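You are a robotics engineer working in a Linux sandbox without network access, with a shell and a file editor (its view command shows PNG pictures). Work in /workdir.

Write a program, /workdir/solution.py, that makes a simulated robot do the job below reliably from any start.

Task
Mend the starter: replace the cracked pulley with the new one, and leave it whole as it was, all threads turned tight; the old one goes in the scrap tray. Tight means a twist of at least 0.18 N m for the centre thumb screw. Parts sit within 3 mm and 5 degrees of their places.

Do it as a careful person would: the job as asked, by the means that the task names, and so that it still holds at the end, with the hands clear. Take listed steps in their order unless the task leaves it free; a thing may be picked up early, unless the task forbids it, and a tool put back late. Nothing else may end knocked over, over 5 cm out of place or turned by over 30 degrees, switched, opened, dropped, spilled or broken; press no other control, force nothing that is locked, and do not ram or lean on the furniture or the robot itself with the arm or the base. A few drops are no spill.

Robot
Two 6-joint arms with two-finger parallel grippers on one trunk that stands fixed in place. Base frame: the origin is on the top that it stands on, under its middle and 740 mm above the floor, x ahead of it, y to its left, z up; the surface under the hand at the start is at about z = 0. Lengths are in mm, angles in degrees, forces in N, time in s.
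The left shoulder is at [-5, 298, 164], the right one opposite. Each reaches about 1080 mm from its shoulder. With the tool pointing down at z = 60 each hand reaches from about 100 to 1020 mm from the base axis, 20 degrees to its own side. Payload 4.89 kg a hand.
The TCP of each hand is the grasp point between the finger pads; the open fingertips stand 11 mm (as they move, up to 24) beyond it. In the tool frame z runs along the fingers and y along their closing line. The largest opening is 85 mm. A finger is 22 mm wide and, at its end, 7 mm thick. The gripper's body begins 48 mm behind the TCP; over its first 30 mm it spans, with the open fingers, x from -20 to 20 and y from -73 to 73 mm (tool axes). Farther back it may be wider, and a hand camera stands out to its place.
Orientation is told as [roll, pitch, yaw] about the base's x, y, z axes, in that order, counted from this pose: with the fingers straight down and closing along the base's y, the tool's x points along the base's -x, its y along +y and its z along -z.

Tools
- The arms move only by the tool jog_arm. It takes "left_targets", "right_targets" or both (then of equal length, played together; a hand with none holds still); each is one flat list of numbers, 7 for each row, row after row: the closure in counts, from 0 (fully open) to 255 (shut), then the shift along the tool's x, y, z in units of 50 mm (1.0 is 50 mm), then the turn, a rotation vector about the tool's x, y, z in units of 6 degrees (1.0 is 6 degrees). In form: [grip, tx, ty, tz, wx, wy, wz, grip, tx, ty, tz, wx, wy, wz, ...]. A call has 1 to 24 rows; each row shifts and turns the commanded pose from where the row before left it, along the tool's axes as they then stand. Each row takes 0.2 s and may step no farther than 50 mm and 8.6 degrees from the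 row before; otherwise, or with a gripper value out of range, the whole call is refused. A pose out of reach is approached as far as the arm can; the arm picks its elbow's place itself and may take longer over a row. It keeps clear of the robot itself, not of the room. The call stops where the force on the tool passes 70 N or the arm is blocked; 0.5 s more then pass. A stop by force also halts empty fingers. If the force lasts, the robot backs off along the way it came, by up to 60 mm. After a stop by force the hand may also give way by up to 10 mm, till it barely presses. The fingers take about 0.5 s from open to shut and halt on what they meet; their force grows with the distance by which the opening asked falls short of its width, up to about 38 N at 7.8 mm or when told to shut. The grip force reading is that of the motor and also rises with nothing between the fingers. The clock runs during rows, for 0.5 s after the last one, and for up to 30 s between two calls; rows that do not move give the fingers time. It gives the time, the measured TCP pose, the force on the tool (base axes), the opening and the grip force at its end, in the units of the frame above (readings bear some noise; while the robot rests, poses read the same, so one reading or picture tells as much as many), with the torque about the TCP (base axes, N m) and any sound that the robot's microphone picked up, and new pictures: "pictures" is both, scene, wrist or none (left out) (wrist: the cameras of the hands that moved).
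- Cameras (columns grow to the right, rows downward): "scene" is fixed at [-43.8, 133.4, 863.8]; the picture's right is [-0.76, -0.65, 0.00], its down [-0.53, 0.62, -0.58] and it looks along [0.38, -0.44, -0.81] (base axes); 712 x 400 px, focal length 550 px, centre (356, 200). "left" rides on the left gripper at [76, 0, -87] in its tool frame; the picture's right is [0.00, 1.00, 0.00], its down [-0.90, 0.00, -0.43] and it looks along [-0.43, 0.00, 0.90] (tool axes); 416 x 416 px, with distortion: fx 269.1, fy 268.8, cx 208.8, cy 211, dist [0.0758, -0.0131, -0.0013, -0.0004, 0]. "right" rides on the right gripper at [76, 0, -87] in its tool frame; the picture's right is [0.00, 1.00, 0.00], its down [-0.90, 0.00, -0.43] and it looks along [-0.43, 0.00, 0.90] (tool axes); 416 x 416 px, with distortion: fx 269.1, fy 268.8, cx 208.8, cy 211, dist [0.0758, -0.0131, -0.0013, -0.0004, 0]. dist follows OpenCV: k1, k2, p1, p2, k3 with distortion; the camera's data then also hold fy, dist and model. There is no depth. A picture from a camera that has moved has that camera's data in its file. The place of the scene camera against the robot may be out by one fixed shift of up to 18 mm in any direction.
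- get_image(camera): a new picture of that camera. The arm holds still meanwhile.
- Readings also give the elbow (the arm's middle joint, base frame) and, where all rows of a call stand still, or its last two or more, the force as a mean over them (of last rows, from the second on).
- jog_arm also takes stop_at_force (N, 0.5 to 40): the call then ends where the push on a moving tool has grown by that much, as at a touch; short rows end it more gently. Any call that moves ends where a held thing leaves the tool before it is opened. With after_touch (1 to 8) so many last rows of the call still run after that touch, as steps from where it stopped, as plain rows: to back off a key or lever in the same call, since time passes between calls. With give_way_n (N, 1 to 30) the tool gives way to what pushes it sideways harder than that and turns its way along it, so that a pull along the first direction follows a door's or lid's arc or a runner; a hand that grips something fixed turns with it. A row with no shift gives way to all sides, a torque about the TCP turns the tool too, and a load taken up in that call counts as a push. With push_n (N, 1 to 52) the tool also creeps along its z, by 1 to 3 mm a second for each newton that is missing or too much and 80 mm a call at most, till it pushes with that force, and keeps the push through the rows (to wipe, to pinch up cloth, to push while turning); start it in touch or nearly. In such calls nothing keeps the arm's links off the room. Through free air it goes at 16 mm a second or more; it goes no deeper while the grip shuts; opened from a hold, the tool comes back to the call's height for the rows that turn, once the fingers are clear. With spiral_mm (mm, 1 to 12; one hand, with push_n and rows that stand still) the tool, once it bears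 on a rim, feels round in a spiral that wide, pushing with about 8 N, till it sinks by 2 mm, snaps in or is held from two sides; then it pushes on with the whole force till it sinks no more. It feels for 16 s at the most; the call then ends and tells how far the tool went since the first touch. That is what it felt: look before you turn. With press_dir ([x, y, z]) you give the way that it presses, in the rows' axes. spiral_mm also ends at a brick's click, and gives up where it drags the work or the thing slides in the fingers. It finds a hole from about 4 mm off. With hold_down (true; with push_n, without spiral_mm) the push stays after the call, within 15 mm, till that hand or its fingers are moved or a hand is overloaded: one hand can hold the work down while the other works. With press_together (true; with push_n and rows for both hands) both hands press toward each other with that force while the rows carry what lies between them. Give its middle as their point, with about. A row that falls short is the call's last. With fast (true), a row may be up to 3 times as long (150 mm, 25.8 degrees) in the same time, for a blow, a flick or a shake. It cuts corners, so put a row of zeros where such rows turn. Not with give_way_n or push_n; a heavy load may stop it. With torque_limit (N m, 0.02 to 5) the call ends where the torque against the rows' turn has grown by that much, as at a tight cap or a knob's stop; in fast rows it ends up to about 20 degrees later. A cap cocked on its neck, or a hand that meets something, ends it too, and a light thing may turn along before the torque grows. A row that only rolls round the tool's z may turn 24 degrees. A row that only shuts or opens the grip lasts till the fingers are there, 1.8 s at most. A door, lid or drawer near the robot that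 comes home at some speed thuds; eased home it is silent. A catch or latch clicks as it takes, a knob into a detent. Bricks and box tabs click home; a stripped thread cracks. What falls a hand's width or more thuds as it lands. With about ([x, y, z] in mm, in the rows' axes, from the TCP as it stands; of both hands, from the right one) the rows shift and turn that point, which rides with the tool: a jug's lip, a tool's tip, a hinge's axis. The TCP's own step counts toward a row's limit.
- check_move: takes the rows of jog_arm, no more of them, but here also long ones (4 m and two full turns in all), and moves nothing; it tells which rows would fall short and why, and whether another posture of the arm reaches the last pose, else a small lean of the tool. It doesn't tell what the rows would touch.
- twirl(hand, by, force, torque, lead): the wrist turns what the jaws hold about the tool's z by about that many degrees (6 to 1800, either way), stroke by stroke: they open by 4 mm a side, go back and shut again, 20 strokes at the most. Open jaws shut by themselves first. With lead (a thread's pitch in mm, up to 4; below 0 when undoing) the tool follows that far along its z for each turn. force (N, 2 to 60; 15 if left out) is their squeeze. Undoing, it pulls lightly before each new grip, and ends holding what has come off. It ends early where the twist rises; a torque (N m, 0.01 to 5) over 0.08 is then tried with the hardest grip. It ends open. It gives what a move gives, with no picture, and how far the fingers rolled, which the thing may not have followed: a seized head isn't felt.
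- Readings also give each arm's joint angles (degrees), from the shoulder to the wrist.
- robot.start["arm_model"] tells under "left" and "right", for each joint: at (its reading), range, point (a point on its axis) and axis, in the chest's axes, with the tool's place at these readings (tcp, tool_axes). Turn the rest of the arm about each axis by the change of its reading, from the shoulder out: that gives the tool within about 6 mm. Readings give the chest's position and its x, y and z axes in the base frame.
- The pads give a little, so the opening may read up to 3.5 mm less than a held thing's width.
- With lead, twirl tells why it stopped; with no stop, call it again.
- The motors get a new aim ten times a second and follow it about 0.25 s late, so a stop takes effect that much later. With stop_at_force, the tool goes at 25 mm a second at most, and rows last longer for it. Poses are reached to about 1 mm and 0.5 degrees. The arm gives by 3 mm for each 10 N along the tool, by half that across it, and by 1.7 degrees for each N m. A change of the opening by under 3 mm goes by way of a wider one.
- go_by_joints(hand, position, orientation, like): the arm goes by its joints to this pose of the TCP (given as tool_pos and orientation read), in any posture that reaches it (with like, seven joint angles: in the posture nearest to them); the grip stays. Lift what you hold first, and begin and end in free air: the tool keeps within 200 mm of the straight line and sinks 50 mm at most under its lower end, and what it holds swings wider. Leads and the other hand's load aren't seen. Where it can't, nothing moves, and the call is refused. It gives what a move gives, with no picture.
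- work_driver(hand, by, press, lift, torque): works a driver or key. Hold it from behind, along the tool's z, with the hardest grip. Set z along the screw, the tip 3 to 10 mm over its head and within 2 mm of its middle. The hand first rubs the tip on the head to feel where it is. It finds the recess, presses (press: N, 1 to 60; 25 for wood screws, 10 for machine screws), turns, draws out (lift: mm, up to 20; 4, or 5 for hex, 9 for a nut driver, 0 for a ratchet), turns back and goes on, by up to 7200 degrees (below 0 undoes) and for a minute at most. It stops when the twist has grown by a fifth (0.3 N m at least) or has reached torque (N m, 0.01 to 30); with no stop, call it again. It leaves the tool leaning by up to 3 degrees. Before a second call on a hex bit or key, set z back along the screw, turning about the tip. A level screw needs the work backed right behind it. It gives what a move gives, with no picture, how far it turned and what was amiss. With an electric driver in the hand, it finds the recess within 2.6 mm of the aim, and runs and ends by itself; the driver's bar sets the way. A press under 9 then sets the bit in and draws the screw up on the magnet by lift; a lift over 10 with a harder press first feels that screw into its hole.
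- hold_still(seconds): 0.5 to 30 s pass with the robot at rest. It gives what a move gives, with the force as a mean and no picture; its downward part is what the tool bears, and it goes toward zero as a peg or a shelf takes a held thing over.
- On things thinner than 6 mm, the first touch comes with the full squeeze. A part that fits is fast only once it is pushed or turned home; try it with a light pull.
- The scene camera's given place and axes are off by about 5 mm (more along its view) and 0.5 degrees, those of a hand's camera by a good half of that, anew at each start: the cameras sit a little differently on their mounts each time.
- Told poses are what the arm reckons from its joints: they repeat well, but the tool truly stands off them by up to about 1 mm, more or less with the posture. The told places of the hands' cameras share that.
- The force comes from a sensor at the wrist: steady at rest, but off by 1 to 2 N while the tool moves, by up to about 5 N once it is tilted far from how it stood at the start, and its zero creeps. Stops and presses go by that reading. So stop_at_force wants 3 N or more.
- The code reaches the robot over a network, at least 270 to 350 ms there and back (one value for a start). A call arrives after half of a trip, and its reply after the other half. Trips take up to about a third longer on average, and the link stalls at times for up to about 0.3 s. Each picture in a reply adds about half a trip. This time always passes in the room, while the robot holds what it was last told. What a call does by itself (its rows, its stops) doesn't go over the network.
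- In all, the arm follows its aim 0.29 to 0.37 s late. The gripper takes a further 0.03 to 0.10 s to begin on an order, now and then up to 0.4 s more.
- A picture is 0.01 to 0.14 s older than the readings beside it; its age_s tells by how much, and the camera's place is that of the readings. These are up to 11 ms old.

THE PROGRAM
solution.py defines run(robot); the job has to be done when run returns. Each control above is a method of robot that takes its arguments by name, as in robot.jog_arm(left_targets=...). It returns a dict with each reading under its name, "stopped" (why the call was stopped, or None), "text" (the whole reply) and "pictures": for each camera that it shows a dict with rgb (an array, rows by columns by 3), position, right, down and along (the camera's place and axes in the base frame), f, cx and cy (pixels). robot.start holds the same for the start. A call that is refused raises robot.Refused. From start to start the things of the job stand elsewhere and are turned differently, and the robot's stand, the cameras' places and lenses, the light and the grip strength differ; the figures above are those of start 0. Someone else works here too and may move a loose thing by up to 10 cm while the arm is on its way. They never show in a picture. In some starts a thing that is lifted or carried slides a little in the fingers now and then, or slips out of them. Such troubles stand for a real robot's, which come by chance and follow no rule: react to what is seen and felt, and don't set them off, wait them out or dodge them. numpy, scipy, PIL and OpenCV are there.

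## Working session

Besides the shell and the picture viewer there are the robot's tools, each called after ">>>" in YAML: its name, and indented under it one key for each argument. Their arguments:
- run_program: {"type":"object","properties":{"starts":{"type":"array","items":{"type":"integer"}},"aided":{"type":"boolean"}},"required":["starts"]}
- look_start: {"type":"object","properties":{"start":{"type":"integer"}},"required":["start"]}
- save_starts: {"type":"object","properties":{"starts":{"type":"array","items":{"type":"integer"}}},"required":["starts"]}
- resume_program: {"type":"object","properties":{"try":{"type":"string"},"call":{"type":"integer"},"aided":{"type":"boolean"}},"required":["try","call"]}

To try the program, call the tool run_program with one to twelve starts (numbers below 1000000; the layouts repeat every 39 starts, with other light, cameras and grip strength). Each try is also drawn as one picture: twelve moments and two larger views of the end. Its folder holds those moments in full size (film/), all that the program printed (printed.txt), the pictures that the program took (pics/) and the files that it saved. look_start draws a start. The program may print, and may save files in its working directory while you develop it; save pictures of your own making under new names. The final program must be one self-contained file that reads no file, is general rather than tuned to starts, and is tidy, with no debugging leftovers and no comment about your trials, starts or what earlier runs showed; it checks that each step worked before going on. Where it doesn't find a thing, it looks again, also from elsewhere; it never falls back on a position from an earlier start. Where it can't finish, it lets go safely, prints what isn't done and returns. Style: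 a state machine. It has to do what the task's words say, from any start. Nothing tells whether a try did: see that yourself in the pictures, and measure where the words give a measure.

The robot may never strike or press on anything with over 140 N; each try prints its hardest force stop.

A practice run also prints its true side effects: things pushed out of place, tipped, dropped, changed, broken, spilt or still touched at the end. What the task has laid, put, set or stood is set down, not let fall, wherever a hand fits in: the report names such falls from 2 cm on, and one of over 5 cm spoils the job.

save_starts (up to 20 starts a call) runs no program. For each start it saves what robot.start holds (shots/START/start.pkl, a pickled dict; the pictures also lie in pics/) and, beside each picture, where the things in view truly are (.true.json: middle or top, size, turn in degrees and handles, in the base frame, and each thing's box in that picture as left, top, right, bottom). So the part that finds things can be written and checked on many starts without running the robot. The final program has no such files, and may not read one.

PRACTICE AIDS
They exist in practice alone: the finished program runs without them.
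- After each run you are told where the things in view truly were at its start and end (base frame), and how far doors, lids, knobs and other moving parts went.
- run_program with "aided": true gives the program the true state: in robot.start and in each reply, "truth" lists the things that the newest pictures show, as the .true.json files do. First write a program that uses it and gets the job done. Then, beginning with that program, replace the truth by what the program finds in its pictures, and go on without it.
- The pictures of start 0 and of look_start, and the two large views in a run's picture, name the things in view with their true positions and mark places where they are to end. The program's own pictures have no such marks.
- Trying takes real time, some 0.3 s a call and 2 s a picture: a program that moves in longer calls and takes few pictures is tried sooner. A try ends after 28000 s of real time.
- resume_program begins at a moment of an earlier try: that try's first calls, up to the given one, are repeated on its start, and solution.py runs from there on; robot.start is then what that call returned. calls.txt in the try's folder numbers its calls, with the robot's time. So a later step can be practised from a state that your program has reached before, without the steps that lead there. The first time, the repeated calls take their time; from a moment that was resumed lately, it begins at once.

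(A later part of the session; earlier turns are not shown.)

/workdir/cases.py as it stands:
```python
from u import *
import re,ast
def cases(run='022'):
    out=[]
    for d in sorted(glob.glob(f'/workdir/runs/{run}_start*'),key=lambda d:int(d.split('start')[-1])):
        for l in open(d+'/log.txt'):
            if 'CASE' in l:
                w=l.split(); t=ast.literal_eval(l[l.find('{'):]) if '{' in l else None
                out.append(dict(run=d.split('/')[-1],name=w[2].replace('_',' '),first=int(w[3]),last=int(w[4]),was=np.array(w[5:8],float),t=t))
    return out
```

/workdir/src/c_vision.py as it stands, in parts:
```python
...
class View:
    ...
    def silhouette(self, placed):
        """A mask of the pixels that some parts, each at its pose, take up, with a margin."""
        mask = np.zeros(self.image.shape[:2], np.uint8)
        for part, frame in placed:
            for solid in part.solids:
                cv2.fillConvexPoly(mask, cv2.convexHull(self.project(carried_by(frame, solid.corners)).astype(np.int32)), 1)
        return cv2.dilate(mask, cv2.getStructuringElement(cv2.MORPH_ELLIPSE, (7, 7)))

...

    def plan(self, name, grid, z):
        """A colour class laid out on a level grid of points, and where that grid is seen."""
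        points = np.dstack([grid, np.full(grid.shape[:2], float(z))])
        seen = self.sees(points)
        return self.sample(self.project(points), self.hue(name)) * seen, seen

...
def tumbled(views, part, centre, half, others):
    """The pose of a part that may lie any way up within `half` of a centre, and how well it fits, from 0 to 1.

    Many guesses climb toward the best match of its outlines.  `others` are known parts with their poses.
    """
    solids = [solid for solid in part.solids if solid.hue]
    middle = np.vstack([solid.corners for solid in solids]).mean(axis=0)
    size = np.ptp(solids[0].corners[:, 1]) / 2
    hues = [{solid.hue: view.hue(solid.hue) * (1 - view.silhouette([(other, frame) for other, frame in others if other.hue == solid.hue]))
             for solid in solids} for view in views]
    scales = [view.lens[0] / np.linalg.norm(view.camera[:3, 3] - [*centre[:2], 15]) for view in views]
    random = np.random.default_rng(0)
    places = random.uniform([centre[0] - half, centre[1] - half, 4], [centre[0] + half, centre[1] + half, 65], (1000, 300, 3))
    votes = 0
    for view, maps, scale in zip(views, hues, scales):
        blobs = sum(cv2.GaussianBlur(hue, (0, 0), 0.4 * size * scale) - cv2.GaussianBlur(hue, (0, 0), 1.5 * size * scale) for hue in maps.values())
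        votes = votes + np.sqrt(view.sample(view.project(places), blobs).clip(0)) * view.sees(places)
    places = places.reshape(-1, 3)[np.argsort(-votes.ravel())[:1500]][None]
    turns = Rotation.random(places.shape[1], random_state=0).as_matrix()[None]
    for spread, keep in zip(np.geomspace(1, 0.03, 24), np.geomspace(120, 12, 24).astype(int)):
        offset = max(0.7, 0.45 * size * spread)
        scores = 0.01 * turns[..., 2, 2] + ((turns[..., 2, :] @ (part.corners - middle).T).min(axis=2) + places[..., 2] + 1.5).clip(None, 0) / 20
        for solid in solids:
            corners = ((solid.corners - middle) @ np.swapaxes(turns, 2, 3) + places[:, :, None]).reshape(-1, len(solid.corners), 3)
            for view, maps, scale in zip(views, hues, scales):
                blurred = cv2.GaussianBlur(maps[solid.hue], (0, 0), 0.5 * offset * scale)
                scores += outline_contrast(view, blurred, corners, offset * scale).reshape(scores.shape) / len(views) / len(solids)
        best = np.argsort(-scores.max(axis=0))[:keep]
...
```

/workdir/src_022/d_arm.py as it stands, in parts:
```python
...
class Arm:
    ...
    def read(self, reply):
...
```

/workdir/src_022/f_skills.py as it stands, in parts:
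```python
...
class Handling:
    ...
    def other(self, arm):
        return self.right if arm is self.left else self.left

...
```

View /workdir/v/a.png

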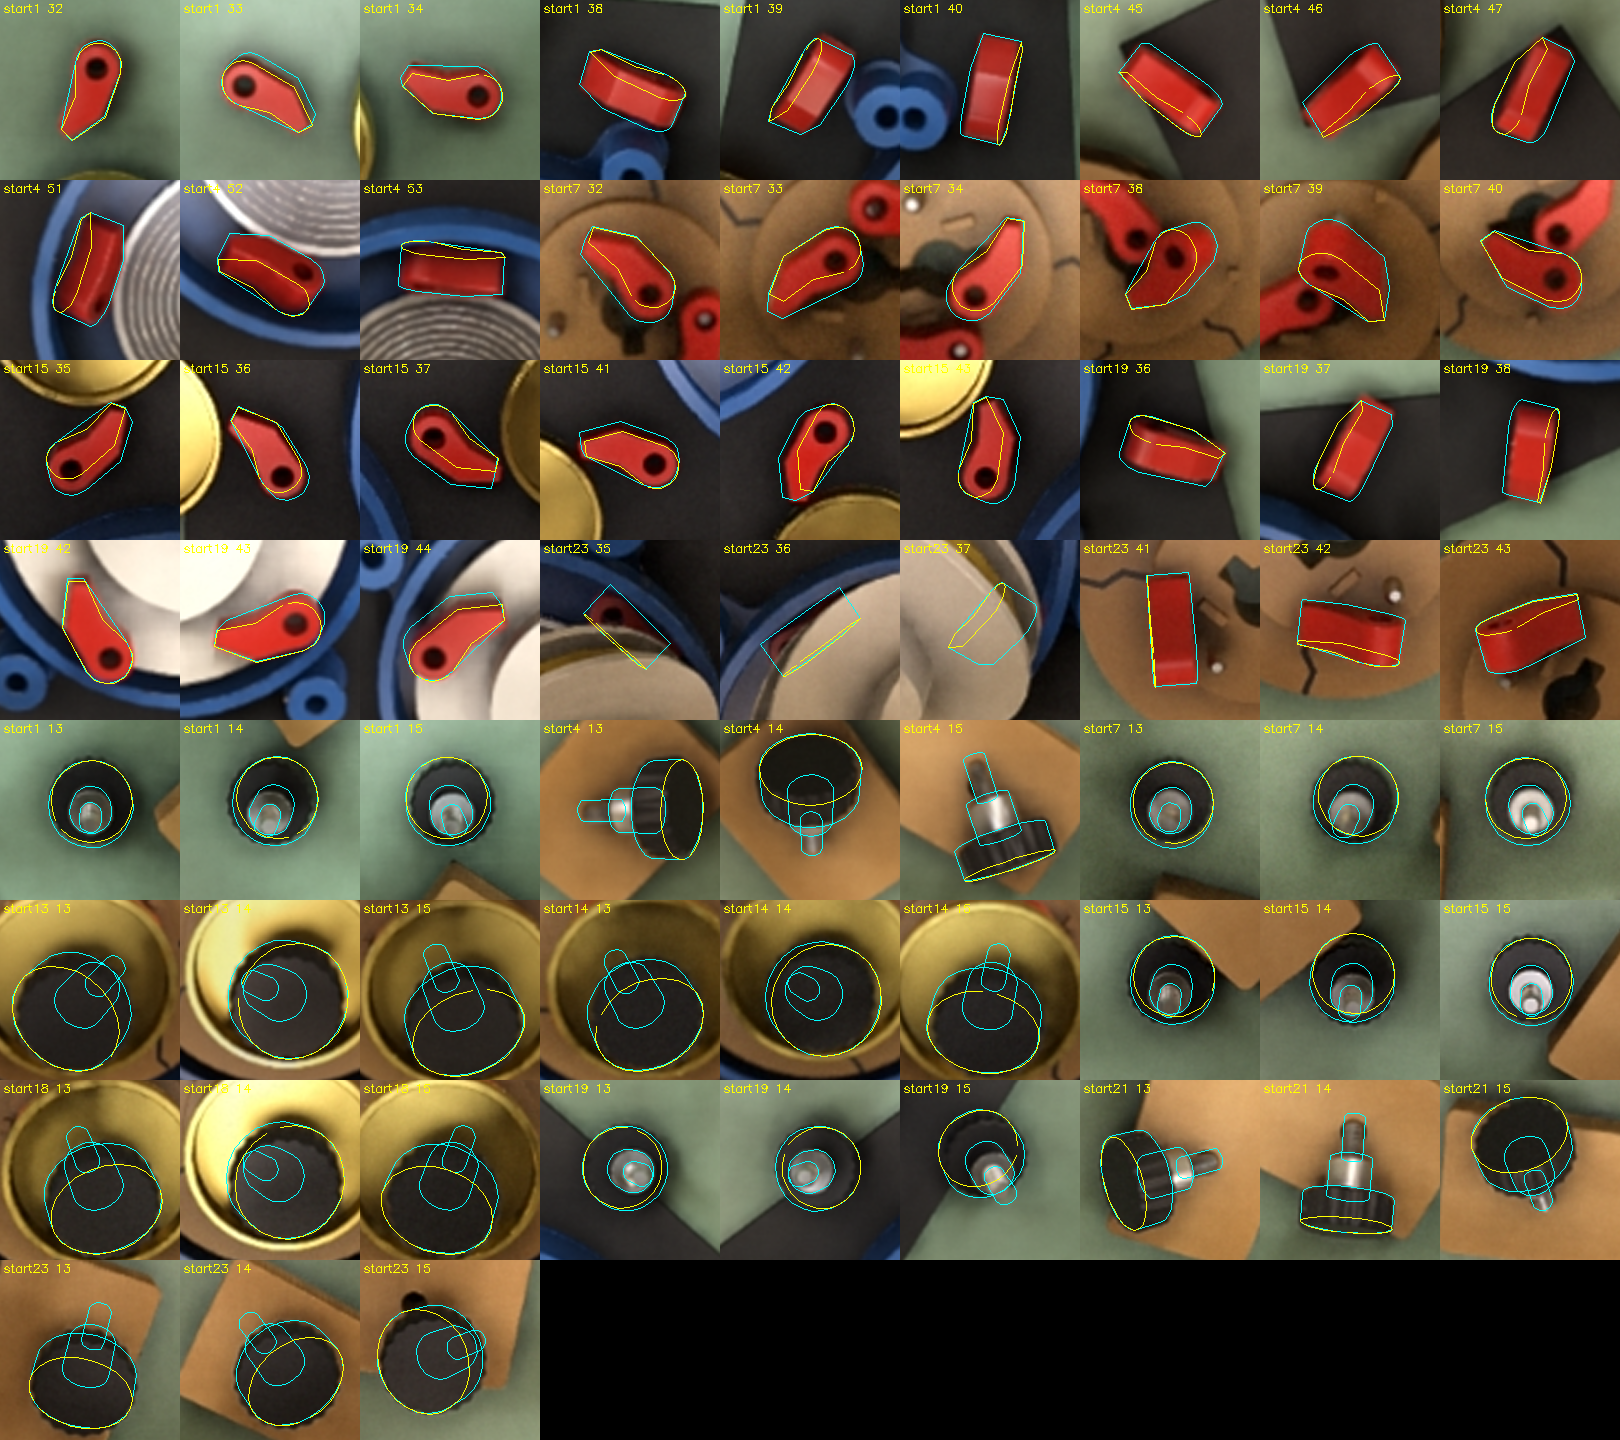

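```bash
cd /workdir && cat > ed.py <<'E'
def sub(f,a,b,n=1):
    f='/workdir/src/'+f if not f.startswith('/') else f
    s=open(f).read(); assert s.count(a)>=1,(f,a); assert n==0 or s.count(a)==1,('many',f,a); open(f,'w').write(s.replace(a,b))
def cut(f,a,b,new):
    f='/workdir/src/'+f
    s=open(f).read(); i=s.index(a); j=s.index(b,i) if b else len(s); open(f,'w').write(s[:i]+new+s[j:])
E
python - <<'E'
from ed import *
sub('c_vision.py','''    def plan(self''','''    def patches(self, name, others):
        """A colour class without thin fringes, its bleeding into the dark, and what known parts account for."""
        hue = cv2.morphologyEx(self.hue(name), cv2.MORPH_OPEN, np.ones((4, 4)) if name == 'steel' else np.ones((3, 3)))
        if name == 'red':
            hue *= self.image[..., 0]
            hue /= cv2.dilate(hue, np.ones((7, 7))).clip(0.3)
        return hue * (1 - self.silhouette([(part, frame) for part, frame in others if part.hue == name]))

    def plan(self''')
sub('c_vision.py','''    hues = [{solid.hue: view.hue(solid.hue) * (1 - view.silhouette([(other, frame) for other, frame in others if other.hue == solid.hue]))
             for solid in solids} for view in views]''','''    hues = [{solid.hue: view.patches(solid.hue, others) for solid in solids} for view in views]''')
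sub('c_vision.py','np.ones((4, 4)) if name','np.ones((5, 5)) if name')
sub('c_vision.py','zip(np.geomspace(1, 0.03, 24), np.geomspace(120, 12, 24).astype(int))','zip(np.geomspace(1, 0.05, 50), np.geomspace(200, 10, 50).astype(int))')
E
OMP_NUM_THREADS=1 python tt.py screw pawl plate pulley
```

```text
022_start4   cracked pulley  T  8 | q0.64 err [-0.1  0.2  3.3]       tilt   9 0.9s | q0.77 err [-0.8  0.5  2.8]       tilt   8 1.2s
022_start13  cracked pulley  T  0 | q0.78 err [1.9 1.8 4. ]          tilt   8 0.8s | q0.85 err [0.3 1.1 3.2]          tilt   2 1.2s
022_start18  cracked pulley  T  0 | q0.73 err [0.9 1.2 2.6]          tilt   9 0.7s | q0.81 err [-0.3  0.2  3.1]       tilt   1 1.2s
022_start21  cracked pulley  T  0 | q0.73 err [-0.2 -0.7  4.4]       tilt   1 0.8s | q0.85 err [-0.2 -0.3  3. ]       tilt   1 1.3s
022_start1   friction plate  T  0 | q0.50 err [-0.2  3.3 14.9]       tilt   6 0.7s | q0.58 err [ 0.2 -0.4  4.4]       tilt  13 1.0s
022_start4   friction plate  T 18 | q0.53 err [-0.4  0.5  3.7]       tilt  28 0.7s | q0.60 err [0.  0.6 0.9]          tilt  24 1.1s
022_start7   friction plate  T  0 | q0.25 err [ 1.6 -0.3  5.3]       tilt  19 0.7s | q0.59 err [ 0.9 -0.3  5.3]       tilt  11 1.0s
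022_start13  friction plate  T  0 | q0.50 err [ 0.1 -0.2  5.4]       tilt  14 0.7s | q0.67 err [-0.2  0.2  2.5]       tilt   4 1.1s
022_start14  friction plate  T  0 | q0.44 err [-0.8  1.9  9.2]       tilt  12 0.7s | q0.69 err [-0.2  0.1  1.7]       tilt   2 1.0s
022_start15  friction plate  T  0 | q0.48 err [-0.2  0.4 10.2]       tilt  35 0.7s | q0.63 err [ 0.1 -0.1  3.1]       tilt   4 1.1s
022_start18  friction plate  T  0 | q0.69 err [0.  0.1 6. ]          tilt  14 0.7s | q0.69 err [0.  0.4 2.5]          tilt   3 1.0s
022_start19  friction plate  T  0 | q0.61 err [-0.   0.3  7.9]       tilt  16 0.6s | q0.71 err [0.2 0.4 2.6]          tilt   0 1.0s
022_start21  friction plate  T  0 | q0.45 err [ 1.2  0.7 11.7]       tilt  18 0.7s | q0.53 err [ 0.5 -0.9  5.1]       tilt  20 1.1s
022_start23  friction plate  T 62 | q0.55 err [0.6 1.2 5.6]          tilt  59 0.6s | q0.65 err [-0.5 -0.3  0.6]       tilt  59 1.0s
022_start15  new pulley      T  0 | q0.71 err [ 2.2 -2.1  4.9]       tilt   6 0.7s | q0.79 err [0.9 0.1 2.4]          tilt   1 1.2s
022_start19  new pulley      T  0 | q0.80 err [0.7 1.6 3.3]          tilt   4 0.8s | q0.86 err [0.6 0.9 1.6]          tilt   1 1.2s
022_start21  new pulley      T  0 | q0.81 err [ 0.9 -1.4  5.5]       tilt   5 0.8s | q0.80 err [0.6 0.2 2.8]          tilt   1 1.3s
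022_start23  new pulley      T 42 | q0.56 err [-4.2  2.2 -0.1]       tilt  48 0.8s | q0.65 err [-0.5  0.7  0.6]       tilt  41 1.2s
022_start1   pawl            T  0 | q0.28 err [ 1.  -1.3  5.4]       tilt  36 0.5s | q0.52 err [ 1.2 -0.7 -0.5]       tilt   8 0.7s
022_start1   pawl            T 90 | q0.46 err [0.2 0.2 3.9]          tilt  89 0.5s | q0.49 err [ 0.6 -0.1  0.5]       tilt  90 0.7s
022_start4   pawl            T 90 | q0.53 err [-66.9  57.8  25.4]    tilt  62 0.5s | q0.49 err [-1.1 -0.1  1.7]       tilt  88 0.7s
022_start4   pawl            T124 | q0.46 err [-1.5 -0.1  0.6]       tilt 114 0.5s | q0.49 err [-1.   0.1  1.8]       tilt 116 0.8s
022_start7   pawl            T180 | q0.40 err [-4.5  6.3 -2.7]       tilt  77 0.6s | q0.41 err [0.3 0.8 2.2]          tilt 144 0.9s
022_start7   pawl            T180 | q0.54 err [-10.3  16.3   1.4]    tilt  41 0.6s | q0.40 err [-9.9 15.2  2.1]       tilt 146 0.8s
022_start15  pawl            T180 | q0.42 err [ 0.4 -0.5 -0. ]       tilt 178 0.6s | q0.41 err [-0.3  0.6  5.6]       tilt  34 0.7s
022_start15  pawl            T180 | q0.57 err [14.9 39.5  1.3]       tilt  81 0.5s | q0.43 err [ 0.6 -0.2  1.6]       tilt 165 0.7s
022_start19  pawl            T 90 | q0.44 err [0.5 0.2 4.6]          tilt  95 0.5s | q0.48 err [-0.7  0.8 -0.9]       tilt  85 0.7s
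022_start19  pawl            T  0 | q0.46 err [-0.2  1.8 -3.8]       tilt   7 0.5s | q0.46 err [-0.7  1.5  2.5]       tilt  30 0.7s
022_start23  pawl            T180 | q0.31 err [  43.7 -158.    16. ] tilt 127 0.5s | q0.18 err [-5.3  3.8  1. ]       tilt  77 0.8s
022_start23  pawl            T 90 | q0.55 err [-0.8  0.6 -3.3]       tilt  90 0.5s | q0.64 err [-0.7 -0.2 -0.5]       tilt  86 0.7s
022_start1   thumb screw     T180 | q0.12 err [-3.8  1.4 12.7]       tilt  18 1.6s | q0.34 err [ 1.  -0.8 -0.3]       tilt 174 2.4s
022_start4   thumb screw     T 64 | q0.31 err [-0.7 -1.  -4.8]       tilt  65 1.7s | q0.31 err [-0.4 -1.1 -1.1]       tilt  62 2.5s
022_start7   thumb screw     T180 | q0.12 err [-180.6 -110.2    5.8] tilt  87 1.6s | q0.34 err [0.7 0.  2.4]          tilt 172 2.5s
022_start13  thumb screw     T  0 | q0.18 err [ -3.7 -11.  -19. ]    tilt  37 1.7s | q0.16 err [-2.6  3.   0.6]       tilt  23 2.5s
022_start14  thumb screw     T  0 | q0.17 err [ -4.4 -13.7 -21. ]    tilt  39 1.7s | q0.16 err [-2.3  1.5 -1.7]       tilt  18 2.6s
022_start15  thumb screw     T180 | q0.18 err [ 2.1 -1.5 -1.8]       tilt  19 1.6s | q0.38 err [0.6 0.5 1.2]          tilt 177 2.4s
022_start18  thumb screw     T  0 | q0.20 err [ -3.5 -13.9 -20.2]    tilt  31 1.5s | q0.16 err [-2.5  3.1  0.4]       tilt  22 2.6s
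022_start19  thumb screw     T167 | q0.14 err [ 74.5 -17.3  -7.4]    tilt  75 1.7s | q0.33 err [-0.   0.6  2.5]       tilt 163 2.5s
022_start21  thumb screw     T 58 | q0.26 err [ -1.6  -0.5 -10. ]    tilt  59 1.7s | q0.25 err [-1.2 -0.4 -3.3]       tilt  59 2.5s
022_start23  thumb screw     T  0 | q0.16 err [-1.5 -3.9 -7.5]       tilt  27 1.6s | q0.17 err [-1.  -4.7 -0.6]       tilt  31 2.4s
```

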